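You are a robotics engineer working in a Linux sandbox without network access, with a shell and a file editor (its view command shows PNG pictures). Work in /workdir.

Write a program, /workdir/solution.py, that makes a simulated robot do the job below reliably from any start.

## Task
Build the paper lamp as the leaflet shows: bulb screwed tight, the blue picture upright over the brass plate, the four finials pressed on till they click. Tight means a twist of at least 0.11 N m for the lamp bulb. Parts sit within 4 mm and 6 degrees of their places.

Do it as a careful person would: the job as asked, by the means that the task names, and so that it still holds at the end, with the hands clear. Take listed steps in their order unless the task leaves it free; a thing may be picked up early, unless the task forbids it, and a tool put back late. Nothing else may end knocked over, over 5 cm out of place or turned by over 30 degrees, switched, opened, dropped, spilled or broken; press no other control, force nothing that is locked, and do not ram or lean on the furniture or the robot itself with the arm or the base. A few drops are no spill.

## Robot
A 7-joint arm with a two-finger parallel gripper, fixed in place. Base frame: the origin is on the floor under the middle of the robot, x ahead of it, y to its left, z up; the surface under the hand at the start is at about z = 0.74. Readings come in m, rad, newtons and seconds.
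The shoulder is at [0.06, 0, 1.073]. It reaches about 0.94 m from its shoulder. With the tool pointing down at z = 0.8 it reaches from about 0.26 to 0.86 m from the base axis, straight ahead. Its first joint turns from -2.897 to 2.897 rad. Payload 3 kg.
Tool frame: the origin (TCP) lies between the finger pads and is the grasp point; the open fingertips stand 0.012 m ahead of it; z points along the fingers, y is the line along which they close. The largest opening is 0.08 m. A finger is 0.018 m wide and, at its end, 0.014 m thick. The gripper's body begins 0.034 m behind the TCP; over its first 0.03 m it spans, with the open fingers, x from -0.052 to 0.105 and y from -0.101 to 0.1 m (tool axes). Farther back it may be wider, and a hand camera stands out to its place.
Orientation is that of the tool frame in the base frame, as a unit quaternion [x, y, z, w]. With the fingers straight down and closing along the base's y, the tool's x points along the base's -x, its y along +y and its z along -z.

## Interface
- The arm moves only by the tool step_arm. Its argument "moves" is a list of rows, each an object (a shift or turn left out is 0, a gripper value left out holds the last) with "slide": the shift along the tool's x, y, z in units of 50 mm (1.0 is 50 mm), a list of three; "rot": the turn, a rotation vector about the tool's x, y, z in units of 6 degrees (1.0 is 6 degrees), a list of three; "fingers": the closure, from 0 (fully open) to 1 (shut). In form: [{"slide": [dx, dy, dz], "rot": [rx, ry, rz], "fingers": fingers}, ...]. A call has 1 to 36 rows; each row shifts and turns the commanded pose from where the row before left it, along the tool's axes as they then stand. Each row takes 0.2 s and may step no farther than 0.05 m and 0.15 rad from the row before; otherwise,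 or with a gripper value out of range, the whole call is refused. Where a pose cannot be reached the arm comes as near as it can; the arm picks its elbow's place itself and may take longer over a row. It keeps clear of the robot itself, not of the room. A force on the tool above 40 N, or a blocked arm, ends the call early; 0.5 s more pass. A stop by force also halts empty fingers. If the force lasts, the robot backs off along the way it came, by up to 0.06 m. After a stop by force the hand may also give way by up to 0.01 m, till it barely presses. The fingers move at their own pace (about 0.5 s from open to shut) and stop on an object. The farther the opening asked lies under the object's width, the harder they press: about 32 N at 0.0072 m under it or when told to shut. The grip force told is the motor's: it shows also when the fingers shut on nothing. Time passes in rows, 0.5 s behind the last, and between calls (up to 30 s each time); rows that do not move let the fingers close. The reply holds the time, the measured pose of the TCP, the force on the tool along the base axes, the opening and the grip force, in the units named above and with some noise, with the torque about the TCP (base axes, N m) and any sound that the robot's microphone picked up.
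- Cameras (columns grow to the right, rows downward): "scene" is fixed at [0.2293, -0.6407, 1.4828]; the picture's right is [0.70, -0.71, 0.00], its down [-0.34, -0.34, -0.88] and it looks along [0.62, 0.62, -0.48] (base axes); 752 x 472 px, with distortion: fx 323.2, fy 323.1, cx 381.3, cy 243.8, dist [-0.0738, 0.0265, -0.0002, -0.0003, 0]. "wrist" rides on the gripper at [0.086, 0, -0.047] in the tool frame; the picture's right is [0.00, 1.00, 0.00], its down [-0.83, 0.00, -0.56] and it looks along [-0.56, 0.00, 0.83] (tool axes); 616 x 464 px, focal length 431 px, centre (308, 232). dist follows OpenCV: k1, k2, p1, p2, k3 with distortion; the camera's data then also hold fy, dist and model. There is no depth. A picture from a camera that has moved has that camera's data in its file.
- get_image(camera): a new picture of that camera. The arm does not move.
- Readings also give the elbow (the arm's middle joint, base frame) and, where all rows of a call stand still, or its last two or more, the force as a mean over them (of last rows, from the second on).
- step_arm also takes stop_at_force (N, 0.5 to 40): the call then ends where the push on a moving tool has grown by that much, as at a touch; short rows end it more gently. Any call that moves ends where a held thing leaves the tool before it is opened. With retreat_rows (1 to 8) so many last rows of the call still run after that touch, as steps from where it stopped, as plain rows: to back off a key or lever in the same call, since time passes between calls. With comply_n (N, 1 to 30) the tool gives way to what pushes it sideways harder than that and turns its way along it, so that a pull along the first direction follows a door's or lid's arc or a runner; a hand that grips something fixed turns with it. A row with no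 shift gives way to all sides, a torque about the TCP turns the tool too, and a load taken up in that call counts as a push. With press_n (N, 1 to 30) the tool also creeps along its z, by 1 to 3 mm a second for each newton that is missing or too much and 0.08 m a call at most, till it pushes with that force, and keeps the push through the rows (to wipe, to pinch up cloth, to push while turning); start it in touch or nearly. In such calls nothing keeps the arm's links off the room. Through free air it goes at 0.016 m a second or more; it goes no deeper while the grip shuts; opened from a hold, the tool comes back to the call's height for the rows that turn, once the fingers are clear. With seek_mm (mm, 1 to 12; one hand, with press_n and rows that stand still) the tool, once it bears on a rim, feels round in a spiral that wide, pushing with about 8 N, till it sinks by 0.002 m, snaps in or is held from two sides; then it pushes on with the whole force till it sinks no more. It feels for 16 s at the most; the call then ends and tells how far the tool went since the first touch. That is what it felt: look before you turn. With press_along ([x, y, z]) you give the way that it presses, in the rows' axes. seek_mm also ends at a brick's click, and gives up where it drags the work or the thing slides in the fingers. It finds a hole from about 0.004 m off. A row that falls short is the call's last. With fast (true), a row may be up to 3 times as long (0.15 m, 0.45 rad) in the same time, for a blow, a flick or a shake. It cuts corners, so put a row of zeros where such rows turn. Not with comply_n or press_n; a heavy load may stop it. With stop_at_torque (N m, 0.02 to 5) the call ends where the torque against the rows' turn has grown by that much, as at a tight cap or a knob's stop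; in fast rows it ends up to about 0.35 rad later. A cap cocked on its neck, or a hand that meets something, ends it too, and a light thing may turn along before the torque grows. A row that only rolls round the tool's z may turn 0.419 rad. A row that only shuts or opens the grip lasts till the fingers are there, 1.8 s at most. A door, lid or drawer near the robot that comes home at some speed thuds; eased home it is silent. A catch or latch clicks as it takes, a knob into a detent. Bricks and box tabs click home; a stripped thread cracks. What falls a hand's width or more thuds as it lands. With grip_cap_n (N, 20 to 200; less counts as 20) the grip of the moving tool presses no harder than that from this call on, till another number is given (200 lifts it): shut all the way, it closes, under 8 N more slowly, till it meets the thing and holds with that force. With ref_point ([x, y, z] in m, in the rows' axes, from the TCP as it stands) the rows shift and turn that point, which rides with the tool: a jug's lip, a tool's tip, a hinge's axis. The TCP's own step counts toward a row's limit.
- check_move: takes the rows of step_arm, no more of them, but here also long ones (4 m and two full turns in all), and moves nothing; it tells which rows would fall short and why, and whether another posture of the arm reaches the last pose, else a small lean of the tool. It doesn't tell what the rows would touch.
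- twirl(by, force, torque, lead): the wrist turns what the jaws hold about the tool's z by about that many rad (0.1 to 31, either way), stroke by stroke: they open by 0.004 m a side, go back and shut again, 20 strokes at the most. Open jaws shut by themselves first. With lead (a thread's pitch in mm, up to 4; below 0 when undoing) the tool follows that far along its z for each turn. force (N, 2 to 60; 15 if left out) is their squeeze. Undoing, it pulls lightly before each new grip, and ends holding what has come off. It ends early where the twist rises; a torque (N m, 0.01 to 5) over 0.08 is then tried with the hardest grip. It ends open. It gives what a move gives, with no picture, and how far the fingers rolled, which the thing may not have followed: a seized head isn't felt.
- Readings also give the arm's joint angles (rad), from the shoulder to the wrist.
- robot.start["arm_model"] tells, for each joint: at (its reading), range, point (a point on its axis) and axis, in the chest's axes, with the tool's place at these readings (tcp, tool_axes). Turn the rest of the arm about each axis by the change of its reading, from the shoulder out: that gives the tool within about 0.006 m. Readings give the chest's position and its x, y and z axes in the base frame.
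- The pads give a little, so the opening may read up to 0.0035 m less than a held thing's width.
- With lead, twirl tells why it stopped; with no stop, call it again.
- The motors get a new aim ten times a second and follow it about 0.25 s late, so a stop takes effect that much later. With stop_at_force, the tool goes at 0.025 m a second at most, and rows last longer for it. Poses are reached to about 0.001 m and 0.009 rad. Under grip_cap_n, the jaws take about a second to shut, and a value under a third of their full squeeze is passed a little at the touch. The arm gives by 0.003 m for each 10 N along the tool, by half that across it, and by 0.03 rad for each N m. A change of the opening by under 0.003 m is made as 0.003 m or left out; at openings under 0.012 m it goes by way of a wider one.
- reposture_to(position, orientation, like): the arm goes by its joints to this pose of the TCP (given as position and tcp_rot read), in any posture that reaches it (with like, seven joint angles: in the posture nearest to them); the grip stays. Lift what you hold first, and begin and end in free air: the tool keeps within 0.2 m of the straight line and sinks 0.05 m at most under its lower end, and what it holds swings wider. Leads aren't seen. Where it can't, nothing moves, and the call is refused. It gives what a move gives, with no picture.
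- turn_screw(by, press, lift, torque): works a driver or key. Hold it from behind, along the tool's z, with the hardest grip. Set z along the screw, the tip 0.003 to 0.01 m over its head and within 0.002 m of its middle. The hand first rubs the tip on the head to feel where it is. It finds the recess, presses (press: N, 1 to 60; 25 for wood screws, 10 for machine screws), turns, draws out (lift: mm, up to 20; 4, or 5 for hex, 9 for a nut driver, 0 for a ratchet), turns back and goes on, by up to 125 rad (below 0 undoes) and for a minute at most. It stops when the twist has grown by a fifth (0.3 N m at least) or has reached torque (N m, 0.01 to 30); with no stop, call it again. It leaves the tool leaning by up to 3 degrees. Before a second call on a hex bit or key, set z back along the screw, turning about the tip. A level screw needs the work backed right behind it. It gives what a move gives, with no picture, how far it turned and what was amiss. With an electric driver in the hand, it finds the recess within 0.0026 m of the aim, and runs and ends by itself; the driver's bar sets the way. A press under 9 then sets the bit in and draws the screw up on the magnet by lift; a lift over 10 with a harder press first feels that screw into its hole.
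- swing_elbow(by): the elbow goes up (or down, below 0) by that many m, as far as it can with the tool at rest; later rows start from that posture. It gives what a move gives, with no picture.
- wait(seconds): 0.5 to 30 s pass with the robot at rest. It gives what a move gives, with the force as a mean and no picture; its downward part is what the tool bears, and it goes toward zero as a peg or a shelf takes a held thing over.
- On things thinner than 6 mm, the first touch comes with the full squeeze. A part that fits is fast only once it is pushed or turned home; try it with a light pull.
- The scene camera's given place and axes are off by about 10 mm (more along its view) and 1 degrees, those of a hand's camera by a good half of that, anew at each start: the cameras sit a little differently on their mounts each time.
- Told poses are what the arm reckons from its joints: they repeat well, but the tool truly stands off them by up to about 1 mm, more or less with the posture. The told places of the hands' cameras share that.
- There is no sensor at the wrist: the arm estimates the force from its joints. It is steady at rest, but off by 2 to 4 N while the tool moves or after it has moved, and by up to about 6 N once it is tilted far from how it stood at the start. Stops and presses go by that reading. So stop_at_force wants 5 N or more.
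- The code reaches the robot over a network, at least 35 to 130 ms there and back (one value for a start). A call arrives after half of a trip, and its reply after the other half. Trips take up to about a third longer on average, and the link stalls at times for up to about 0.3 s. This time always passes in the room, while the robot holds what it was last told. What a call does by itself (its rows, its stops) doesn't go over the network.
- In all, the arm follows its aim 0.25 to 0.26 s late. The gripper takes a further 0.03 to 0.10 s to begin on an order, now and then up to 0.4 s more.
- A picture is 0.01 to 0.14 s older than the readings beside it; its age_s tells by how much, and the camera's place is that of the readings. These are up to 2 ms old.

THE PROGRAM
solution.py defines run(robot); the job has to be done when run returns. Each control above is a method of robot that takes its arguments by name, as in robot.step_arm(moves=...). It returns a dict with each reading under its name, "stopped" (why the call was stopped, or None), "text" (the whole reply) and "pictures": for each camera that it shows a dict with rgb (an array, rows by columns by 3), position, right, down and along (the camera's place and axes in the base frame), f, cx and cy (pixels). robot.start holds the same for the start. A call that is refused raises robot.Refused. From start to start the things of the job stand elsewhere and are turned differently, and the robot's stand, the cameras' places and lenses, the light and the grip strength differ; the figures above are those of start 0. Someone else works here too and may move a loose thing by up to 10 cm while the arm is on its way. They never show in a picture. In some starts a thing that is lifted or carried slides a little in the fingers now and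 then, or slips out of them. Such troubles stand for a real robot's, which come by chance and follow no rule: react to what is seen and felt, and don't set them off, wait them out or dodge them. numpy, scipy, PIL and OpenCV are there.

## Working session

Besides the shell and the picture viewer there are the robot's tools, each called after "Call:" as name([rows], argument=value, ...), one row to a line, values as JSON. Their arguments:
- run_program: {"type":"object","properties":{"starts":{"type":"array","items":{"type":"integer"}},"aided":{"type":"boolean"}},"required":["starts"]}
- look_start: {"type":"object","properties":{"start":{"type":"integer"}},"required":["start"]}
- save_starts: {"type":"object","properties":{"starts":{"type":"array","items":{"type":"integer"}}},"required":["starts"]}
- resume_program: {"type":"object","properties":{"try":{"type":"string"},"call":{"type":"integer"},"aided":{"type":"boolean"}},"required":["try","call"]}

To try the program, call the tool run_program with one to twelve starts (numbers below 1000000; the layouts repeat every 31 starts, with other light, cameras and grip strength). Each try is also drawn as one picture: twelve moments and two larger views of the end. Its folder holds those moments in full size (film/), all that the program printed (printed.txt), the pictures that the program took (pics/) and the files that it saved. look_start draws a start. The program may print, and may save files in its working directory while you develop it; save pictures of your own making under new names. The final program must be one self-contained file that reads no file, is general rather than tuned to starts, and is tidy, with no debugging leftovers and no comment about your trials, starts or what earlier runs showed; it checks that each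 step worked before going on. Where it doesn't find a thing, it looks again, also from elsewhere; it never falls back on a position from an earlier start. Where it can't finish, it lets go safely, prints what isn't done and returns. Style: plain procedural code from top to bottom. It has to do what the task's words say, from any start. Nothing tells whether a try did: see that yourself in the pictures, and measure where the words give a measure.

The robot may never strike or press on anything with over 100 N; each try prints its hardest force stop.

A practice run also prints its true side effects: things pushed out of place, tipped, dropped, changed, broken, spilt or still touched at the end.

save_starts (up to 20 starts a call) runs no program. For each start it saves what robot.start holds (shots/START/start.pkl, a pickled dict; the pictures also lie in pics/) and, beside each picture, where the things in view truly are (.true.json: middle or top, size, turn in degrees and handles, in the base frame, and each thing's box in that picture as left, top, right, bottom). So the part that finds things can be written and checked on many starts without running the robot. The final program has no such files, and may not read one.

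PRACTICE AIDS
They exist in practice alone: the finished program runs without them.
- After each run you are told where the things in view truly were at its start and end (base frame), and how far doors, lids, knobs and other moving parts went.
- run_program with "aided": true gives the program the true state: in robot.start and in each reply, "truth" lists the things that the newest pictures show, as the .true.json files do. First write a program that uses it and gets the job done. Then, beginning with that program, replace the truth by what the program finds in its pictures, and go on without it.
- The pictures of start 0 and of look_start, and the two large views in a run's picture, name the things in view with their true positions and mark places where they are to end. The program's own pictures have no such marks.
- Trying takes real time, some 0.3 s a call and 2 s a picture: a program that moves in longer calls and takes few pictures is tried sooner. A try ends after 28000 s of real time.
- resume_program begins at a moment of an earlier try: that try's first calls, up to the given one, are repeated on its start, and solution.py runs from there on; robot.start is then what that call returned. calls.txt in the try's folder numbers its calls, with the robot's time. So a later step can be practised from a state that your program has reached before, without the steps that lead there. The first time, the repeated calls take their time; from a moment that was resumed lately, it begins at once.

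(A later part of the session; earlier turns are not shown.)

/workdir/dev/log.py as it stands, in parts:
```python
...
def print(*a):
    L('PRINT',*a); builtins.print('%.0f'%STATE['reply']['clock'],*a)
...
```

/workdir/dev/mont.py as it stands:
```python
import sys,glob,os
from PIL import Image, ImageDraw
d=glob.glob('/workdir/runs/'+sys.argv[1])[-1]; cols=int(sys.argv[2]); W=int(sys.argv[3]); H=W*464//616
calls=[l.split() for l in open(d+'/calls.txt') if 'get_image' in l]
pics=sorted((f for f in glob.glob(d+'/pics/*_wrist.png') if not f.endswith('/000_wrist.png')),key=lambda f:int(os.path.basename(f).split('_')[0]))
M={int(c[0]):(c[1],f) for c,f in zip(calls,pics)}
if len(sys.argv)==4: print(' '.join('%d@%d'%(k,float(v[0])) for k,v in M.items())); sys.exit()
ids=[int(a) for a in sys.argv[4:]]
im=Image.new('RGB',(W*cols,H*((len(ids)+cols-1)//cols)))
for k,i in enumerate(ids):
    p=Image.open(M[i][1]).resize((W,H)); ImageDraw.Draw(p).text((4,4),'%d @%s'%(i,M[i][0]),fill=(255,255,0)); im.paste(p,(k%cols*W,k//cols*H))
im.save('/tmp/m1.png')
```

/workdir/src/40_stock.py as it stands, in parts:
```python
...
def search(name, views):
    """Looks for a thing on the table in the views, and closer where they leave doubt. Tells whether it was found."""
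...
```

```bash
cd /workdir && cat src/30_see.py
```

```text
# ---------------------------------------------------------------- pictures

# What each material looks like beside the table: (brightness, warmth, likeness to mahogany).
PALETTE = {"black": (0, 0, 1), "dark": (0.25, 0, 1), "steel": (0.5, -0.2, 0), "brass": (0.6, 1, 0), "wood": (1, 1, 0),
           "table": (1, 0, 0), "white": (1.6, -0.3, 0)}


def ramp(values, low, high):
    return np.clip((values - low) / (high - low), 0, 1)


def look():
    """A new picture of the wrist camera, with its colours taken relative to the table's."""
    call("wait", seconds=0.7)
    picture = STATE["robot"].get_image(camera="wrist")["pictures"]["wrist"]
    rgb = cv2.GaussianBlur(picture["rgb"].astype(np.float32), (0, 0), 0.8)
    rgb /= CAMERA.setdefault("cast", unit(np.median(rgb[:340].reshape(-1, 3), 0)))
    red, green, blue = (rgb / np.percentile(rgb.mean(2), 65)).transpose(2, 0, 1)
    total = red + green + blue + 0.15
    dark = ramp((red - 1.6 * green + 0.6 * blue) / total, 0.02, 0.045)
    sombre = np.maximum(dark, ramp(total, 0.65, 0.45))
    told = camera_pose(picture)
    return {"told": told, "focal": picture["f"], "centre": np.array([picture["cx"], picture["cy"]]) - 0.5,
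            "tool": told @ invert(CAMERA["mount"]), "opening": opening(), "load": STATE["load"],
            "tones": np.dstack([total / 3, 1.5 * (red - blue), sombre]), "dark": dark, "sombre": sombre,
            "wood": ramp((green - blue) / total, 0.02, 0.05) * ramp(red - blue, 0.1, 0.2) * (1 - dark),
            "brass": ramp((green - blue) / total, 0.06, 0.15) * ramp(red - blue, 0.1, 0.25),
            "white": ramp((blue - red) / total, 0, 0.06) * ramp(total, 1.5, 3),
            "blue": ramp((blue - red) / total, 0.04, 0.12)}


def camera_pose(picture):
    axes = np.array([picture["right"], picture["down"], picture["along"]]).T
    return pose_of(Rotation.from_matrix(axes).as_matrix(), picture["position"])


def eye_of(view):
    return view["told"] @ CAMERA["error"]


def project(view, points):
    local = apply(invert(eye_of(view)), points)
    return view["centre"] + view["focal"] * local[..., :2] / np.maximum(local[..., 2:], 1e-3)


def sample(image, pixels):
    pixels = np.clip(pixels, -9, 9999).astype(np.float32)
    return cv2.remap(image, pixels[..., 0], pixels[..., 1], cv2.INTER_LINEAR, borderMode=cv2.BORDER_REPLICATE)


def in_picture(view, pixels, margin=4):
    return ((pixels > margin) & (pixels < np.array(view["dark"].shape[::-1]) - margin)).all(-1)


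def scenery(view, things):
    """The boxes of the known things, the load and the fingers, with some things put elsewhere or (None) left out.

    Returns their poses, half sizes and colours, and for each the name of its thing and its number there.
    """
    load = {view["load"][0]: view["tool"] @ view["load"][1]} if view["load"] else {}
    things = {name: pose for name, pose in {**WORLD, **load, **things}.items()
              if pose is not None and kind_of(name) in CREASES}
    parts = [boxes_of(SHAPES[kind_of(name)], pose) for name, pose in things.items()]
    parts.append(boxes_of(finger_shape(view["opening"]), view["tool"]))
    owners = [(name, index) for name in things for index in range(len(SOLIDS[kind_of(name)]))]
    colours = [PALETTE[SOLIDS[kind_of(name)][index][0]] for name, index in owners] + [PALETTE["black"]] * 4
    poses, halves = map(np.concatenate, zip(*parts))
    return poses, halves, np.array(colours), owners


def first_hit(view, boxes, points, own=None):
    """Follows the rays to points: how far beyond each it meets a box other than its own, and that box's colour."""
    poses, halves, colours, _ = boxes
    eye = eye_of(view)[:3, 3]
    starts = np.einsum("bji,bj->bi", poses[:, :3, :3], eye - poses[:, :3, 3])
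    ways = (unit(points - eye) @ poses[:, :3, :3]).transpose(1, 0, 2) + 1e-12
    front = ((-np.sign(ways) * halves - starts) / ways).max(2)
    back = ((np.sign(ways) * halves - starts) / ways).min(2)
    depth = np.where((front < back) & (back > 0), front, np.inf)
    if own is not None:
        depth[np.arange(len(points)), own] = np.inf
    beyond = depth.min(1) - np.linalg.norm(points - eye, axis=1)
    return beyond, np.where(np.isinf(beyond)[:, None], PALETTE["table"], colours[depth.argmin(1)])


def face_values(view, image, name, face, across, up):
    """An image's values on a grid over a thing's face (which looks along -y), masked where the view misses it."""
    xs, zs = np.meshgrid(across, up)
    points = apply(face, np.dstack([xs, 0 * xs, zs]))
    pixels = project(view, points)
    seen = first_hit(view, scenery(view, {name: None}), points.reshape(-1, 3))[0].reshape(xs.shape) > 0
    seen &= in_picture(view, pixels) & (unit(points - eye_of(view)[:3, 3]) @ face[:3, 1] > 0.2)
    return np.ma.array(sample(image, pixels), mask=~seen)


# ---------------------------------------------------------------- fitting a thing's outline

def creases(solids):
    """Points along the convex edges: place, stretch of edge, the normals of the two faces, and the solid's number."""
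    rows = []
    for index, (_, grid) in enumerate(solids):
        faces = unit(np.cross(grid[:-1, 1:] - grid[1:, :-1], grid[1:, 1:] - grid[:-1, :-1]))
        for edges in ((grid[1:-1, :-1], grid[1:-1, 1:], faces[1:], faces[:-1]),
                      (grid[:-1, :-1], grid[1:, :-1], np.roll(faces, 1, 1), faces)):
            for start, end, left, right in zip(*(array.reshape(-1, 3) for array in edges)):
                if np.cross(left, right) @ (end - start) > 1e-7:
                    count = int(np.linalg.norm(end - start) / 0.004) + 1
                    stretch = (end - start) / count
                    rows += [(*(start + stretch * (k + 0.5)), *stretch, *left, *right, index) for k in range(count)]
    return np.split(np.array(rows), [3, 6, 9, 12], 1)


CREASES = {kind: creases(solids) for kind, solids in SOLIDS.items() if solids[0][0] != "table"}


def outline(view, things):
    """The outline of some things where it should show: points, normals in the picture, contrasts, pixel lengths."""
    boxes, eye, rows = scenery(view, things), eye_of(view), []
    for name, pose in things.items():
        points, stretches, left, right, solids = CREASES[kind_of(name)]
        rays = points - apply(invert(pose), eye[:3, 3])
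        rim = ((left * rays).sum(1) > 0) != ((right * rays).sum(1) > 0)
        outward = unit(np.cross(stretches[rim], rays[rim]))
        outward *= np.sign((outward * (left + right)[rim]).sum(1))[:, None]
        rows.append(np.c_[apply(pose, points[rim]), stretches[rim] @ pose[:3, :3].T, outward @ pose[:3, :3].T,
                          solids[rim] + boxes[3].index((name, 0))])
    rows = np.vstack(rows)
    points, stretches, outward, own = np.split(rows[in_picture(view, project(view, rows[:, :3]))], [3, 6, 9], 1)
    own = own[:, 0].astype(int)
    beyond, behind = first_hit(view, boxes, points + 0.0015 * outward, own)
    contrasts = boxes[2][own] - behind
    shows = (beyond > -0.0015) & (np.linalg.norm(contrasts, axis=1) > 0.1)
    if view["load"] and view["load"][0] in things:
        contrasts[np.isinf(beyond)] = 0
    lengths = np.linalg.norm(project(view, points + stretches) - project(view, points), axis=1)
    return points[shows], unit(outward[shows] @ eye[:3, :2]), contrasts[shows], lengths[shows]


def pad_outline(view):
    """Like outline, for the black pads on the fingers: their ends, and the seams where they meet the fingers."""
    half = view["opening"] / 2
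    ends = [(0.009, side * (half + y), 0.0099, 0, -1) for side in (1, -1) for y in np.linspace(0.003, 0.007, 6)]
    seams = [(0.009, side * (half + 0.00935), z, side, 0) for side in (1, -1) for z in np.linspace(0.002, 0.006, 6)]
    rows = np.array(ends + seams)
    rows = rows[in_picture(view, project(view, apply(view["tool"], rows[:, :3])))]
    return apply(view["tool"], rows[:, :3]), rows[:, 3:], np.tile(-X, (len(rows), 1)), np.full(len(rows), 12.0)


def find_edges(view, pixels, normals, contrasts, reach):
    """How far along its normal each pixel's edge lies, and how sure that edge is (0 to 1)."""
    steps = np.arange(-round(reach) - 1.5, round(reach) + 1.6, 0.5)
    line, aside = pixels[:, None] + steps[:, None] * normals[:, None], normals[:, None, ::-1] * (1.2, -1.2)
    tones = sum(sample(view["tones"], line + side * aside) for side in (-1, 0, 1)) / 3
    # The likeness to mahogany tells wood from shadow when far off; brightness places the edge more exactly.
    weights, drops = (1, 1, 3 if reach > 3 else 0.1), tones[:, :-4] - tones[:, 4:]
    as_expected = (drops * unit(contrasts * weights)[:, None]).sum(2)
    drop = np.where(contrasts.any(1)[:, None], as_expected, np.linalg.norm(drops[..., :2], axis=2))
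    steps, each = steps[2:-2], np.arange(len(pixels))
    best = 1 + (drop * np.exp(-0.5 * (steps / reach) ** 2))[:, 1:-1].argmax(1)
    for _ in range(3):
        before, peak, after = drop[each, best - 1], drop[each, best], drop[each, best + 1]
        offsets = steps[best] + 0.25 * np.clip((before - after) / np.minimum(before - 2 * peak + after, -1e-9), -2, 2)
        best = np.clip(best + np.argmax([before, peak, after], 0) - 1, 1, len(steps) - 2)
    return offsets, ramp(peak / (tones[each, best, 0] + 0.15), 0.03, 0.12) * (peak >= np.maximum(before, after))


def edge_rows(view, edges, spread, pivot):
    """A row for each outline point: its rates for shifts and turns of the things (6) and of the camera (6) and for a
    swelling of the outline, then the offset to its edge, the sureness, the length and the reach.

    All are in grains: a grain is a pixel far off and 0.4 mm close by, which is how well an edge can be told.
    """
    points, normals, contrasts, lengths = edges
    if not len(points):
        return np.zeros((0, 17))
    eye = eye_of(view)
    local = apply(invert(eye), points)
    grain = np.hypot(1, 0.0004 * view["focal"] / local[:, 2:])
    grains_per_metre = view["focal"] / local[:, 2:] / grain
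    reach = np.clip(spread * np.median(grains_per_metre), 2.5, 40)
    offsets, sure = find_edges(view, project(view, points), normals * grain, contrasts, reach)
    seen = np.c_[normals, -(normals * local[:, :2]).sum(1) / local[:, 2]] * grains_per_metre
    pull = seen @ eye[:3, :3].T @ pivot[:3, :3]
    return np.c_[pull, np.cross(apply(invert(pivot), points), pull), -seen, -np.cross(local, seen),
                 np.ones(len(points)), offsets, sure, lengths / grain[:, 0], np.full(len(points), reach)]


def fit(views, name, pose, freedom, spread, pivot=None, mount_freedom=(0,) * 6):
    """Draws a thing's outline onto the edges in the views, from up to spread metres off.

    freedom gives the likely shifts and turns in the pivot's axes (the thing's own, if left out), and
    mount_freedom those of the camera on its mount, for which the finger pads count too once they are
    within reach. Returns the pose, the share of the outline that was found, and the found length in grains.
    """
    pivot = pose if pivot is None else pivot
    start, error, change = pose, CAMERA["error"], np.zeros(13)
    stiffness = np.diag(np.maximum(np.r_[freedom, mount_freedom, 0.3], 1e-7) ** -2.0)
    for count in range(int(np.log2(spread / 0.001) * 1.5) + 2):
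        things, within = with_parts(name, pose), spread * 0.63 ** count
        rows = np.vstack([edge_rows(view, outline(view, things), within, pivot @ shift(change[:3])) for view in views])
        if any(mount_freedom) and spread < 0.01:
            pads = np.vstack([edge_rows(view, pad_outline(view), within, pivot) for view in views])
            pads[:, :6] = pads[:, 12] = 0
            rows = np.vstack([rows] + 3 * [pads])
        rates, (offsets, sure, lengths, reach), step = rows[:, :13], rows[:, 13:].T, np.zeros(13)
        change[12] = 0
        for scale in np.geomspace(1, 0.25, 5):
            weights = sure * np.minimum(lengths, 6) / 6 / (1 + ((offsets - rates @ step) / (scale * reach)) ** 2) ** 2
            step = np.linalg.solve(rates.T @ (rates * weights[:, None]) + stiffness,
                                   rates.T @ (weights * offsets) - stiffness @ change)
        change += step
        pose = pivot @ shift(change[:3]) @ turn(change[3:6]) @ invert(pivot) @ start
        CAMERA["error"] = error @ shift(change[6:9]) @ turn(change[9:12])
    found = lengths @ (sure * ramp(np.abs(offsets - rates @ step), 2, 1))
    return pose, found / max(lengths.sum(), 1), found


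# ---------------------------------------------------------------- searching the table

# How each thing rests on the table: the colour and the half sizes of its plan, the height of that plan,
# its pose over the middle of the plan, and the number of turns that look alike in the plan but not in outline.
RESTS = {
    "base": ("dark", (0.08, 0.08), 0.033, shift(Z * 0.033), [0]),
    "frame": ("dark", (0.075, 0.075), 0.012, np.eye(4), [0, 90]),
    "post rack": ("wood", (0.0225, 0.1), 0.024, shift(Z * 0.024), [0]),
    "panel rack": ("wood", (0.0675, 0.095), 0.028, shift(Z * 0.028), [0]),
    "block": ("wood", (0.025, 0.025), 0.024, shift(Z * 0.024), [0]),
    "leaflet": ("white", (0.215, 0.02), 0, shift(-Y * 0.02) @ turn(-X * 27 * DEG), [0]),
    "finial": ("brass", (0.015, 0.008), 0.009, shift((-0.015, 0, 0.009)) @ turn(Y * QUARTER), [0, 180]),
    "post": ("dark", (0.08, 0.01), 0.02, shift((-0.08, 0, 0.01)) @ turn(Y * QUARTER), [0, 180]),
    "bulb": ("white", (0.016, 0.016), 0.019, shift(Z * 0.019) @ turn(Y * 75 * DEG) @ shift(-Z * 0.047),
             range(0, 360, 30)),
}
ON_TABLE = (0.01, 0.01, 0.00005, 0, 0, 0.3)          # the freedom of a thing that may have moved
STEADY = (0.0003, 0.0003, 0.00005, 0, 0, 0.003)      # of one that should not have
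PROPPED = (0.01, 0.01, 0.01, 0.1, 0.1, 0.3)          # and of a fallen post, whose end may lie on something


def open_ground(view, name):
    """The mask of the pixels that no known thing covers but the named one, or the rack on which a post may lie."""
    mask = np.ones(view["dark"].shape, np.float32)
    left_out = [name, "post rack"] if name in POSTS else with_parts(name, np.eye(4))
    poses, halves, _, _ = scenery(view, dict.fromkeys(left_out))
    for pose, half in zip(poses, halves):
        corners = apply(pose, np.array([(*corner, side) for corner in CORNERS for side in (-1, 1)]) * (half + 0.002))
        if apply(invert(eye_of(view)), corners)[:, 2].min() > 0.01:
            cv2.fillConvexPoly(mask, cv2.convexHull(project(view, corners).round().astype(np.int32)), 0)
    return mask


def likely_places(views, name, count):
    """Matches a thing's plan with the table as seen from above; returns the best places, each as a level pose."""
    colour, half, height = RESTS[kind_of(name)][:3]
    cell = 0.002 if max(half) < 0.03 else 0.004
    xs, ys = np.meshgrid(np.arange(0.25, 1.15, cell), np.arange(-0.7, 0.9, cell), indexing="ij")
    grid, values, seen = np.dstack([xs, ys, 0 * xs + TABLE + height]), 0, 1e-6
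    for view in views:
        pixels = project(view, grid)
        weight = sample(open_ground(view, name), pixels) * in_picture(view, pixels, 0)
        values, seen = values + weight * sample(view[colour], pixels), seen + weight
    plan, size = (values / seen).astype(np.float32), int(np.hypot(*half) / cell) + 7
    offsets = np.dstack(np.mgrid[-size:size + 1, -size:size + 1]) * cell
    period = 2 * np.pi if name == "leaflet" else QUARTER if half[0] == half[1] else np.pi
    yaws, scores = np.arange(0, period, min(0.4, 1.5 * cell / max(half))), []
    for yaw in yaws:
        local = offsets @ turn(Z * yaw)[:2, :2]
        outside = (np.abs(local) - half).max(2)
        if name == "frame":
            outside = np.maximum(outside, 0.046 - np.abs(local).max(2))
        inner, outer = outside < 0, (outside > cell) & (outside < 5 * cell)
        if name == "leaflet":
            outer &= local[..., 1] < half[1]
        scores.append(cv2.filter2D(plan, -1, inner / inner.sum() - outer / outer.sum()))
    best = np.max(scores, 0) * (np.hypot(xs, ys) < 1.07)
    peaks = np.argwhere((best == ndimage.maximum_filter(best, 11)) & (best > 0.15))
    peaks = sorted(map(tuple, peaks), key=lambda peak: -best[peak])[:count]
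    return [upright(xs[peak], ys[peak], TABLE, yaws[np.argmax([score[peak] for score in scores])]) for peak in peaks]


def fit_resting(views, name, place):
    """Fits a thing that rests at about this place, in each turn that its plan leaves open.

    A finial may also stand; a post may also lie on its rack or, less likely, be propped up at one end.
    """
    _, half, _, rest, turns = RESTS[kind_of(name)]
    poses = [place @ turn(Z * angle * DEG) @ rest for angle in turns] + [place] * (name in FINIALS)
    starts = [(pose, ON_TABLE) for pose in poses]
    if name in POSTS:
        starts += [(shift(Z * height) @ pose, freedom) for pose in poses
                   for height, freedom in ((RACK_TOP - TABLE, ON_TABLE), (0.002, PROPPED), (0.015, PROPPED))]
    fits = [fit(views, name, pose, freedom, 0.005 + 0.08 * max(half), shift(place[:3, 3])) for pose, freedom in starts]
    return fits[np.argmax([result[2] * (0.85 if start[1] == PROPPED else 1) for result, start in zip(fits, starts)])]
```

```bash
cd /workdir && cat src/40_stock.py
```

```text
# ---------------------------------------------------------------- looking round

def aimed(eye, target, yaw):
    """The tool pose that has the camera at eye and looking at target, with the top of the picture towards yaw."""
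    along = unit(np.subtract(target, eye))
    right = unit(np.cross(along, heading(yaw)))
    return pose_of(np.c_[right, np.cross(along, right), along], eye) @ invert(CAMERA["mount"])


def look_from(tools, penalties=0):
    """Takes a picture from the best of some tool poses; the list is empty if the arm can take none of them."""
    try:
        index, joints = best_path([[tool] for tool in tools], penalties, opening(), load=STATE["load"])
        travel(tools[index], joints[0])
    except NoWay:
        return []
    return [look()]


def look_at(target, side, slope, distance):
    """Looks down at a point from about the given side (a yaw) and slope; upright hands are preferred."""
    choices = [(side + swing * DEG, slope + rise * DEG, roll * DEG)
               for swing in (0, -30, 30) for rise in (0, 12) for roll in (0, 45, -45, 80, -80, 135, -135, 180)]
    tools = [aimed(target + distance * (np.cos(up) * heading(yaw) + np.sin(up) * Z), target, yaw + roll)
             for yaw, up, roll in choices]
    penalties = [abs(yaw - side) + 2 * (up - slope) + 0.6 * abs(roll) for yaw, up, roll in choices]
    return look_from(tools, np.array(penalties))


def survey():
    """Pictures of the whole table from high above, from other viewpoints at each new attempt."""
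    views = []
    for radius, bearing in ((0.52, 16), (0.54, -20), (0.78, -26), (0.8, -6), (0.8, 13), (0.8, 33), (0.62, 47)):
        yaw = (bearing + wrap(7 * STATE["attempt"], 18)) * DEG
        target = 1.06 * radius * heading(yaw) + TABLE * Z
        tools = [aimed(radius * heading(yaw) + (1.3 - drop) * Z, target, yaw + roll)
                 for drop in (0, 0.08) for roll in (0, -0.5, 0.5)]
        views += look_from(tools, np.array([0, 0.3, 0.3, 1, 1.3, 1.3]))
    return views


def search(name, views):
    """Looks for a thing on the table in the views, and closer where they leave doubt. Tells whether it was found."""
    forget(name)
    finds, places, half = [], likely_places(views, name, 10), np.array([*RESTS[kind_of(name)][1], 0])
    reach = np.maximum(half, 0.2 * half.max())
    beside = [place @ shift(part * reach * way) for place in places[:4 if name == "panel rack" else 1]
              for part in (0.3, 0.6) for way in (X, -X, Y, -Y)]
    for place in places + beside:
        pose, share, length = fit_resting(views, name, place)
        room = gaps(*boxes_of(SHAPES[kind_of(name)], pose[None]), ("table", "unseen")).min()
        if share > 0.45 and length > 50 and room > -0.008:
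            finds.append((share * length, pose))
            if share > 0.75 and length > 400:
                break
    for evidence, pose in sorted(finds, key=lambda find: -find[0])[:3]:
        WORLD.update(with_parts(name, pose))
        if evidence > 250 or follow(name, look_at(pose[:3, 3], np.pi, 78 * DEG, 0.33)):
            return True
        forget(name)
    return False


def follow(name, views, spread=0.006, freedom=ON_TABLE, needed=0.5):
    """Corrects the place of a thing that rests about where it was. Tells whether it is there."""
    if not views:
        return False
    pose, share, length = fit(views, name, WORLD[name], freedom, spread, shift(WORLD[name][:3, 3]))
    if share > needed and length > 30:
        WORLD.update(with_parts(name, pose))
    return share > needed and length > 30


def still_there(name, views, spread=0.006):
    """Follows a thing that may be gone. Of a finial or the frame, half the outline may match by chance."""
    needed = 0.72 if kind_of(name) in ("finial", "frame") else 0.5
    return on_table(name, WORLD[name]) and follow(name, views, spread, ON_TABLE, needed)


def expect(name, views, spread=0.006):
    """Follows a thing that has to be there. A finial may turn out to lie the other way round."""
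    if name in FINIALS and WORLD[name][2, 2] < 0.9:
        middle = middle_of(name)
        poses = WORLD[name], middle @ turn(Z * np.pi) @ invert(middle) @ WORLD[name]
        lengths = [fit(views, name, pose, ON_TABLE, spread, shift(middle[:3, 3]))[2] for pose in poses]
        WORLD[name] = poses[int(lengths[1] > 1.1 * lengths[0])]
    if not follow(name, views, spread):
        forget(name)
        raise Trouble(f"the {kind_of(name)} is not where it should be")


def calibrate(views):
    """Finds the base and, by seeing it from all round, the error of the camera's mount. Returns the new views."""
    places = likely_places(views, "base", 1)
    if not places:
        raise Trouble("the base is not to be seen")
    base = places[0] @ RESTS["base"][3]
    sides = [(yaw_of(base) + side * QUARTER, 56 * DEG) for side in range(4)]
    sides.append((np.arctan2(base[1, 3], base[0, 3]), 88 * DEG))
    near = [view for side, slope in sides for view in look_at(base[:3, 3], side, slope, 0.38)]
    for spread, used in ((0.025, near), (0.008, near + views)):
        base = fit(used, "base", base, (0.02, 0.02, 0.0001, 0, 0, 0.1), spread, None, (0.01,) * 3 + (0.012,) * 3)[0]
    if len(near) < 4 or min(fit([view], "base", base, (0.001,) * 3 + (0,) * 3, 0.001)[1] for view in near) < 0.45:
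        CAMERA["error"] = np.eye(4)
        raise Trouble("the views of the base do not agree")
    WORLD["base"] = base
    return near


def colour_share(views, colour, name, face, across, up):
    """How much of a patch on a face has a colour; nan if the views do not show it."""
    values = np.ma.concatenate([face_values(view, view[colour], name, face, across, up) for view in views])
    return values.mean() if values.count() > 0.4 * len(across) * len(up) else np.nan


def stripes(view, name, face):
    """How strongly a post's face is striped lengthwise, from -1 to 1; 0 if the view does not show it."""
    rows = np.ma.compress_rows(face_values(view, view["tones"][..., 0].copy(), name, face,
                                           np.linspace(-0.0055, 0.0055, 12), np.linspace(0.04, 0.15, 50)))
    return np.clip((np.ptp(rows.mean(0)) / rows.mean() - 0.4) / 0.2, -1, 1) if len(rows) > 15 else 0


def turn_to_match(name, signs, pattern):
    """Turns a square thing by quarters so that the signs seen on its sides (-1 to 1) match a pattern."""
    scores = np.array([np.roll(pattern, count) @ np.nan_to_num(np.clip(signs, -1, 1)) for count in range(4)])
    WORLD[name] = WORLD[name] @ turn(Z * scores.argmax() * QUARTER)
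    return np.diff(np.sort(scores))[-1] > 1.5


def faces_of(name, half):
    return [WORLD[name] @ turn(Z * side * QUARTER) @ shift(-Y * half) for side in range(4)]


def find_plate(views):
    """Turns the base so that its brass plate is on the one side that is not dark."""
    patch = np.linspace(-0.025, 0.025, 20), np.linspace(-0.02, -0.01, 5)
    for side in range(4):
        shares = np.array([colour_share(views, "sombre", "base", face, *patch) for face in faces_of("base", 0.08)])
        if turn_to_match("base", (0.6 - shares) / 0.2, (1, -1, -1, -1)):
            return
        views = views + look_at(WORLD["base"][:3, 3], yaw_of(WORLD["base"]) + (side - 1.3) * QUARTER, 45 * DEG, 0.3)
    raise Trouble("the brass plate is not to be seen")


def find_grooves(names):
    """Turns the posts that stand in the rack so that their two grooved faces are where they are seen."""
    views, rack = [], WORLD["post rack"]
    CARRIES["post rack"] = {name: invert(rack) @ WORLD[name] for name in names}
    near, signs = yaw_of(rack) + np.pi * (rack[:3, 0] @ rack[:3, 3] > 0), np.zeros((len(names), 4))
    for side, distance in ((45, 0.3), (-45, 0.3), (35, 0.24), (-35, 0.24), (135, 0.3), (-135, 0.3)):
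        for view in look_at(apply(rack, Z * 0.09), near + side * DEG, 45 * DEG, distance):
            if follow("post rack", [view]):
                views.append(view)
                signs += [[stripes(view, name, face) for face in faces_of(name, 0.01)] for name in names]
        if len(views) > 1 and follow("post rack", views):
            if all([turn_to_match(name, sign, (-1, 1, 1, -1)) for name, sign in zip(names, signs)]):
                return
    raise Trouble("the grooves of the posts are not to be made out")


def find_picture():
    """Turns the panels' faces to the robot, as they stand in their rack, and finds the blue one."""
    rack, views = WORLD["panel rack"], []
    WORLD.update(with_parts("panel rack", rack @ turn(Z * np.pi * (rack[:3, 1] @ rack[:3, 3] < 0))))
    patch = np.linspace(-0.04, 0.04, 12), np.linspace(0.1, 0.14, 8)
    for side, slope in ((-90, 50), (-60, 65), (90, 60)):
        views += look_at(apply(rack, Z * 0.09), yaw_of(WORLD["panel rack"]) + side * DEG, slope * DEG, 0.34)
        if not views:
            continue
        shares = np.array([np.nan_to_num([colour_share(views, "blue", name, face, *patch)
                                          for face in faces_of(name, 0)[::2]]).max() for name in PANELS])
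        if np.diff(np.sort(shares))[-1] > 0.3:
            STATE["picture"] = PANELS[shares.argmax()]
            return
    raise Trouble("the blue picture is not to be seen")


def ground_covered():
    """Points a centimetre apart where there surely is table: the rectangle round the kit, square to the fixed racks."""
    rack, names = WORLD["post rack"], ("leaflet", "frame", "panel rack", "post rack", "block", "base")
    corners = apply(invert(rack), np.vstack([apply(WORLD[name], np.c_[CORNERS * SHAPES[name][0][1][:2], np.zeros(4)])
                                             for name in names]))
    low, high = corners.min(0) + 0.03, corners.max(0) - 0.03
    return apply(rack, np.mgrid[low[0]:high[0]:0.01, low[1]:high[1]:0.01, :1].reshape(3, -1).T) * (1, 1, 0)


def take_stock():
    """Calibrates the camera and finds everything on the table."""
    for name in [name for name in WORLD if kind_of(name) in CREASES]:
        del WORLD[name]
    WORLD["unseen"] = shift((0.83, 0, TABLE))
    fingers(0.05)
    views = survey()
    views += calibrate(views)
    for name in ("leaflet", "frame", "panel rack", "post rack", "block", "bulb", *FINIALS):
        if not search(name, views):
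            raise Trouble(f"the {kind_of(name)} is not to be seen")
        if name == "post rack":
            del WORLD["unseen"]
    STATE["ground"] = ground_covered()
    find_plate(views)
    find_grooves(POSTS)
    find_picture()


def find_again(name, views):
    """Looks for a thing where it was last, and then all over the table."""
    home = WORLD[name] = HOMES[name]
    near = look_at(apply(home, SHAPES[kind_of(name)][0][0]), np.pi, 70 * DEG, 0.33)
    if name in POSTS + PANELS:
        found = not on_table(name, home) and sits_right(name, views + near, 0.015)
    else:
        found = still_there(name, near, 0.012) if on_table(name, home) else not inspect([name])
    if not found and (name in PANELS or not search(name, views + near)):
        forget(name)
        HOMES[name] = home
    elif name == "base":
        base = WORLD["base"] @ turn(Z * QUARTER * round((yaw_of(home) - yaw_of(WORLD["base"])) / QUARTER))
        WORLD.update(with_parts("base", base))


def look_again():
    """Finds the loose things anew, after one of them was not where it should be."""
    views = survey()
    for name in ("base", "frame", "bulb", *FINIALS, *lying(POSTS)):
        if name in WORLD and name not in BUILT and not still_there(name, views):
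            forget(name)
    for name in ("base", *PARTS):
        if name not in WORLD and name not in BUILT:
            find_again(name, views)
    if "base" not in WORLD:
        raise Trouble("the base is not to be seen")


def sits_right(name, views, play=0.005):
    """Whether the views show a part in its seat of the lamp, or in its rack."""
    pose, share, length = fit(views, name, WORLD[name], (0.001,) * 3 + (play,) * 3, 0.002 + 0.2 * play)
    needed = 0.33 if name in FINIALS else 0.5       # a finial's foot mirrors the dark frame and shows no edge
    return share > needed and length > 25 and apart(pose, WORLD[name]) < 0.004


def inspect(names):
    """Looks at the lamp from side after side till some parts have shown in their seats. Returns the missing ones."""
    missing = set()
    for side, slope in ((180, 62), (125, 55), (235, 55), (180, 40)):
        views = look_at(apply(WORLD["base"], Z * (0.1 if len(BUILT) > 1 else 0)), side * DEG, slope * DEG, 0.36)
        if views:
            names = [name for name in names if not sits_right(name, views)] if follow("base", views) else names
            missing |= {name for name in names if outline(views[0], {name: WORLD[name]})[3].sum() > 40}
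        if not names:
            break
    return [name for name in names if name in missing]
```

```bash
cd /workdir && python3 dev/mont.py 076_start582 3 616 346 355 469 455 693 759
```

```text
(no output)
```

View /tmp/m1.png

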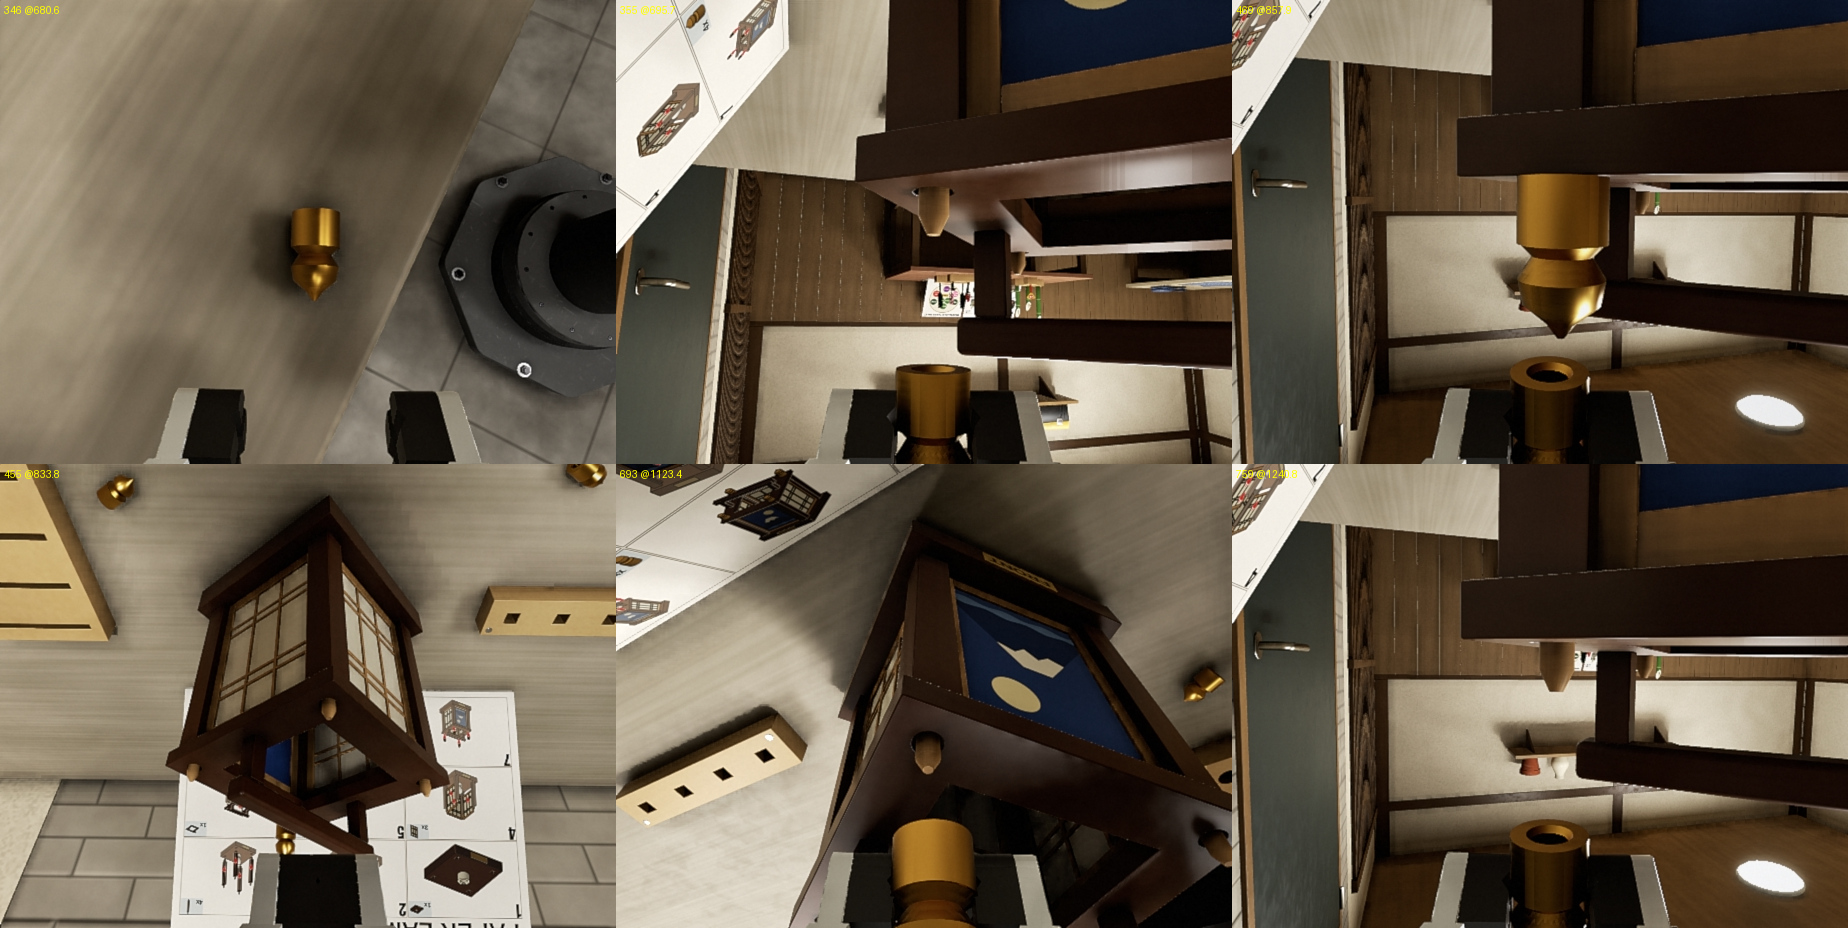

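```bash
cd /workdir && cat > /tmp/st.py <<'E'
import glob,re,sys
import numpy as np
rows=[]
for f in sorted(glob.glob('runs/0[4-9]*_start*/log.txt')):
    L=open(f).read().split('\n')
    for i,l in enumerate(L):
        m=re.search(r'load (finial:\d) (\[.*?\]) change \[(.*?)\] \[(.*?)\](.*)',l)
        if not m: continue
        fits=eval(m.group(2)); ch=np.array(m.group(3).split(),float); rot=np.array(m.group(4).split(),float)
        taps=[];ent=None
        for k in L[i+1:i+140]:
            if 'enter' in k: ent=k.split()[2:4]; break
            if ' load ' in k or 'PRINT' in k: break
            mm=re.search(r"'stop_at_force': 5\} \[(.*?)\]",k)
            if mm: taps.append(np.array(mm.group(1).split(),float))
        if ent is None: continue
        snap=False
        for k in L[i+1:i+200]:
            if 'snap' in k: snap=True;break
            if 'TAKE' in k or 'PRINT' in k or ' load ' in k: break
        rows.append((f[5:17],l.split()[0],fits,ch,rot,len(taps),taps[-1][:2]-taps[0][:2],ent,snap,m.group(5)))
print(len(rows))
n=0
for r in rows:
    big=np.linalg.norm(r[3][[0,2]])>2.2
    if big or r[5]>1:
        print(r[0],r[1],[a for a,b in r[2]],'ch',r[3].round(1),'rot %.0f'%r[4][1],'taps',r[5],r[6].round(1),r[7],r[8],r[9][:40])
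    else: n+=1
print('plain',n)
E
python3 /tmp/st.py | cut -c1-230
```

```text
88
047_start535 677.5 [0.76, 0.79, 0.48, 0.52, 0.41, 0.9, 0.99, 0.97, 0.89, 0.76] ch [-5.2  0.   3.2] rot -0 taps 13 [-3.7  2.1] ['True', '2.1'] True  est-true [-4.43  3.1   0.6 ] dyaw -178.
056_start545 745.6 [0.52, 0.48, 0.59, 0.36, 0.47, 0.37, 0.42, 0.28, 0.37, 0.55] ch [-4.9 -0.1  1.8] rot -0 taps 1 [0. 0.] ['True', '1.9'] True  est-true [-0.56 -1.69 -2.32] dyaw 157.0
056_start545 822.9 [0.83, 0.8, 0.51, 0.37, 0.55, 0.87, 0.52, 0.23, 0.38, 0.64] ch [-2.9  0.   2.1] rot -0 taps 1 [0. 0.] ['True', '3.9'] True  est-true [-1.53  0.66  0.91] dyaw 145.2
056_start548 1093.2 [0.93, 0.37, 0.46, 0.52, 0.53, 0.88, 0.49, 0.48, 0.5, 0.9] ch [-1.2 -0.   0. ] rot -0 taps 2 [-2.3  0.1] ['True', '2.4'] True  est-true [ 0.84 -1.82 -3.05] dyaw -162.
057_start548 1142.6 [0.79, 0.8, 0.44, 0.55, 0.68, 0.8, 0.44, 0.55, 0.68, 0.95] ch [-0.  0.  0.] rot -0 taps 14 [ 1.7 -3.6] ['False', '22.8'] False  est-true [ 1.13 -1.27 12.28] dyaw 177.8
057_start548 1248.6 [0.69, 0.51, 0.38, 0.84, 0.38, 0.51, 0.4, 0.82, 0.38, 0.69] ch [-0.  -0.1  9.5] rot 0 taps 1 [0. 0.] ['True', '5.2'] True  est-true [ 1.79 -0.85  2.3 ] dyaw -179.
057_start548 1582.7 [0.31, 0.04, 0.49, 0.44, 0.45, 0.04, 0.5, 0.44, 0.43, 0.69] ch [0.  0.1 6.1] rot -0 taps 14 [ 0.6 -3.9] ['False', '33.7'] False  est-true [ 5.65  0.25 -6.22] dyaw 126.9
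057_start548 1783.2 [0.7, 0.16, 0.56, 0.47, 0.25, 0.16, 0.67, 0.47, 0.27, 0.72] ch [-0.2  0.  -0.9] rot -0 taps 14 [1.5 2.7] ['False', '40.6'] False  est-true [ 3.47 -0.55  0.58] dyaw 29.4 
057_start548 1884.9 [0.72, 0.17, 0.14, 0.36, 0.42, 0.17, 0.14, 0.39, 0.42, 0.72] ch [-0.   0.  -0.3] rot 0 taps 14 [2.7 3.2] ['False', '41.5'] False  est-true [ 4.4  -0.2   1.19] dyaw 29.3 
057_start548 2101.6 [0.25, 0.01, 0.4, 0.47, 0.32, 0.01, 0.41, 0.47, 0.29, 0.72] ch [-0.  0. -0.] rot 0 taps 14 [-1.7 -3. ] ['False', '39.0'] False  est-true [ 5.67  0.57 -0.11] dyaw -28.9
057_start548 2203.3 [0.17, 0.0, 0.45, 0.47, 0.39, 0.01, 0.38, 0.46, 0.29, 0.69] ch [-0.  0. -0.] rot 0 taps 14 [-2.7 -3.3] ['False', '39.7'] False  est-true [ 5.85  0.56 -0.4 ] dyaw -28.6
057_start548 2383.3 [0.26, 0.07, 0.6, 0.43, 0.38, 0.07, 0.59, 0.43, 0.36, 0.72] ch [0.  0.  6.1] rot -0 taps 14 [ 0.5 -4.3] ['False', '33.5'] False  est-true [ 5.36  0.22 -6.26] dyaw 136.2
057_start548 2486.7 [0.45, 0.26, 0.34, 0.19, 0.44, 0.26, 0.32, 0.16, 0.39, 0.74] ch [0. 0. 0.] rot 0 taps 14 [ 1.1 -4.3] ['False', '33.3'] False  est-true [ 4.74 -0.01 -6.1 ] dyaw 137.2
076_start582 695.7 [0.73, 0.21, 0.37, 0.38, 0.47, 0.87, 1.0, 0.97, 0.77, 0.73] ch [-5.6 -0.   2.8] rot -0 taps 9 [-1.9 -3.5] ['True', '1.6'] False  
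076_start582 857.9 [0.74, 0.46, 0.32, 0.3, 0.33, 0.85, 0.45, 0.54, 0.35, 0.75] ch [-3.6 -0.   1.1] rot -0 taps 14 [ 0.7 -3.1] ['False', '39.4'] False  
076_start582 954.4 [0.77, 0.43, 0.46, 0.43, 0.31, 0.73, 0.63, 0.28, 0.48, 0.78] ch [-0.4 -0.  -0.3] rot -0 taps 14 [-0.5 -3.9] ['False', '36.4'] False  
076_start582 1123.3 [0.5, 0.62, 0.67, 0.17, 0.25, 0.63, 0.68, 0.2, 0.24, 0.64] ch [-0.3  0.   4.5] rot -0 taps 1 [0. 0.] ['True', '1.2'] False  
076_start582 1240.7 [0.78, 0.44, 0.4, 0.38, 0.35, 0.88, 0.41, 0.5, 0.41, 0.74] ch [-3.4 -0.   1.2] rot -0 taps 4 [-0.9  1.9] ['True', '3.4'] True  
076_start582 1386.3 [0.73, 0.73, 0.36, 0.51, 0.52, 0.84, 0.43, 0.35, 0.3, 0.45] ch [-2.8  0.   2.1] rot 0 taps 1 [0. 0.] ['True', '3.9'] True  
076_start594 733.4 [0.81, 0.84, 0.84, 0.32, 0.27, 0.84, 0.84, 0.33, 0.29, 0.81] ch [-0.8  0.1  2.3] rot -0 taps 1 [0. 0.] ['True', '1.8'] True  
076_start596 840.8 [0.71, 0.73, 0.39, 0.34, 0.33, 0.79, 0.67, 0.6, 0.4, 0.63] ch [-1.8  0.   2.4] rot -0 taps 1 [0. 0.] ['True', '4.1'] True  
076_start597 717.7 [0.8, 0.19, 0.42, 0.49, 0.49, 0.96, 1.0, 0.93, 0.68, 0.8] ch [-6.   0.1  2.3] rot -0 taps 13 [-2.7  1.4] ['True', '3.1'] True  
076_start598 819.8 [0.37, 0.91, 0.42, 0.43, 0.45, 0.95, 0.77, 0.77, 0.42, 0.52] ch [-1.9 -0.   2.3] rot -0 taps 1 [0. 0.] ['True', '3.0'] True  
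076_start599 811.3 [0.67, 0.55, 0.2, 0.38, 0.34, 0.79, 0.52, 0.13, 0.35, 0.71] ch [-1.6  0.   2.5] rot -0 taps 1 [0. 0.] ['True', '9.2'] True  
plain 64
```

```bash
cd /workdir && cat dev/rp.py dev/tst.py dev/mkstate.py; cat dev/t593.py; ls shots | tr '\n' ' '
```

```text
# offline replay of the pictures of a final-build run
exec(open('/workdir/dev/off.py').read())
import json,os
from PIL import Image
def open_run(run):
    global PM
    d='/workdir/runs/'+run
    calls=[int(l.split()[0]) for l in open(d+'/calls.txt') if 'get_image' in l]
    pics=sorted((f for f in glob.glob(d+'/pics/*_wrist.png') if not f.endswith('/000_wrist.png')),key=lambda f:int(os.path.basename(f).split('_')[0]))
    PM=dict(zip(calls,pics)); CAMERA.clear(); WORLD.clear(); BUILT.clear()
    mount=MOUNT; sp='/workdir/shots/%s/start.pkl'%run.split('start')[1]
    if os.path.exists(sp): s=pickle.load(open(sp,'rb')); STATE['reply']=s; mount=invert(measured())@camera_pose(s['pictures']['wrist'])
    CAMERA.update(mount=mount,error=np.eye(4)); WORLD['table']=shift(Z*TABLE)
    views=[lp(i) for i in calls[:7]]; Q=[lp(i) for i in calls[7:12]]
    globals()['look_at']=lambda *a:[Q.pop(0)] if Q else []
    views+=calibrate(views)
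    for n in ("leaflet","frame","panel rack","post rack","block"): search(n,views)
    return views
def lp(i,w=0.05,load=None):
    p=json.load(open(PM[i][:-3]+'json')); p['rgb']=np.array(Image.open(PM[i]).convert('RGB'))
    rd=dict(_s); rd['grip_width']=w; FAKE.d=dict(pictures=dict(wrist=p),read=rd); STATE.update(robot=FAKE,reply=rd,load=load,clicks=0,attempt=0,width=w)
    v=look(); v['rgb']=p['rgb']; return v

def setup(robot,n):
    s=pickle.load(open('/workdir/shots/565/start.pkl','rb')); R=_Robot(robot); st=pickle.load(open('/workdir/dev/state%d.pk'%n,'rb'))
    STATE.update(robot=R,reply=s,load=None,clicks=0,tight=True,attempt=0); load_arm(s)
    WORLD.update(st['WORLD']); BUILT.update(st['BUILT']); HOMES.update(st['HOMES']); CAMERA.update(st['CAMERA']); CARRIES['post rack']={}
    call('wait',seconds=0.5); STATE['aim']=measured(); STATE.update(st['STATE'])
exec(open('/workdir/dev/rp.py').read())
corners=[turn(Z*s*QUARTER)@shift((-0.06,-0.06,0)) for s in range(4)]; sides=[turn(Z*s*QUARTER)@shift((0,-0.06,0)) for s in range(4)]
def dump(n,**k):
    pickle.dump(dict(WORLD=dict(WORLD),BUILT=dict(BUILT),CAMERA=dict(CAMERA),HOMES=dict(HOMES),STATE=k),open('/workdir/dev/state%d.pk'%n,'wb'))
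# 581
V=open_run('065_start581'); search('bulb',V); g=ground_covered(); find_plate(V); print('base',WORLD['base'][:3,3],yaw_of(WORLD['base'])/DEG)
b=WORLD['base']; WORLD['base']=upright(0.724,0.072,0.773,np.pi+0*yaw_of(b))
BUILT.update({'bulb':shift(Z*0.001),**dict(zip(POSTS,corners)),**dict(zip(PANELS,sides)),'frame':shift(Z*0.16)})
S=[lp(i) for i in (481,484,487,490,493,496,499)]
best=None
for k in (0,1):
    BUILT['frame']=shift(Z*0.16)@turn(Z*k*QUARTER); WORLD.update(with_parts('base',WORLD['base'])); r=fit(S,'frame',WORLD['frame'],STEADY,0.003); print(k,r[1:])
    if best is None or r[2]>best[0]: best=(r[2],BUILT['frame'])
BUILT['frame']=best[1]; WORLD.update(with_parts('base',WORLD['base'])); print(follow('base',S),WORLD['base'][:3,3])
free=min(range(4),key=lambda i:np.linalg.norm((WORLD['base']@corners[i])[:2,3]-(0.664,0.132)))
for n,i in zip(FINIALS,[i for i in range(4) if i!=free]): BUILT[n]=shift(Z*0.172)@corners[i]
WORLD.update(with_parts('base',WORLD['base'])); CARRIES['post rack']={}; CARRIES['panel rack']={}
globals()['look_at']=lambda *a:[lp(502)]
print(search('finial:3',S),WORLD.get('finial:3'))
STATE.update(ground=g,load=None)
for grips,w in shifting_grips('finial:3'): print(w,np.sort(rate_takes(WORLD['finial:3']@grips,w,['finial:3'])[1])[:4])
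dump(581,ground=g,picture=PANELS[0],clicks=3,free=shift(Z*0.172)@corners[free])
# 579
HOMES.clear(); CARRIES['post rack']={name: shift((0, y, 0)) for name, y in zip(POSTS, SLOTS)}; CARRIES['panel rack']={name: shift((0, y, -0.022)) for name, y in zip(PANELS, SLOTS)}
V=open_run('065_start579'); g=ground_covered(); T=upright(0.721,-0.029,0.773,-95*DEG); WORLD['base']=T
rack=WORLD['panel rack']; WORLD.update(with_parts("panel rack", rack @ turn(Z * np.pi * (rack[:3, 1] @ rack[:3, 3] < 0))))
P=sorted(PANELS,key=lambda n:WORLD[n][0,3]); BUILT.update({'bulb':shift(Z*0.001),**dict(zip(POSTS,corners))})
BUILT[P[1]]=sides[2]; BUILT[P[2]]=sides[3]; WORLD.update(with_parts('base',T)); v=lp(388,0.004); follow('base',[v]); forget(P[3])
held=invert(pose_of(np.array([[0,1,0],[1,0,0],[0,0,-1.]]),(0.06,0.006,0.136)))@sides[1]
dump(579,ground=g,picture=P[0],clicks=0,load=(P[3],held),width=0.004,open=0.03,seat=sides[1])
def run(robot):
    setup(robot,593)
    try: check_centred()
    except Trouble as t: print(t,_F[-23:]); STATE['attempt']=1; recover()
    with suppress(Trouble): persist(mount,['frame'],spun(shift(Z*0.16),2))
    print(list(BUILT),_F[-30:])
0 1 10 11 12 13 14 15 16 17 18 19 2 20 21 22 23 24 25 26 27 28 29 3 30 4 5 565 579 593 6 7 8 9 
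```

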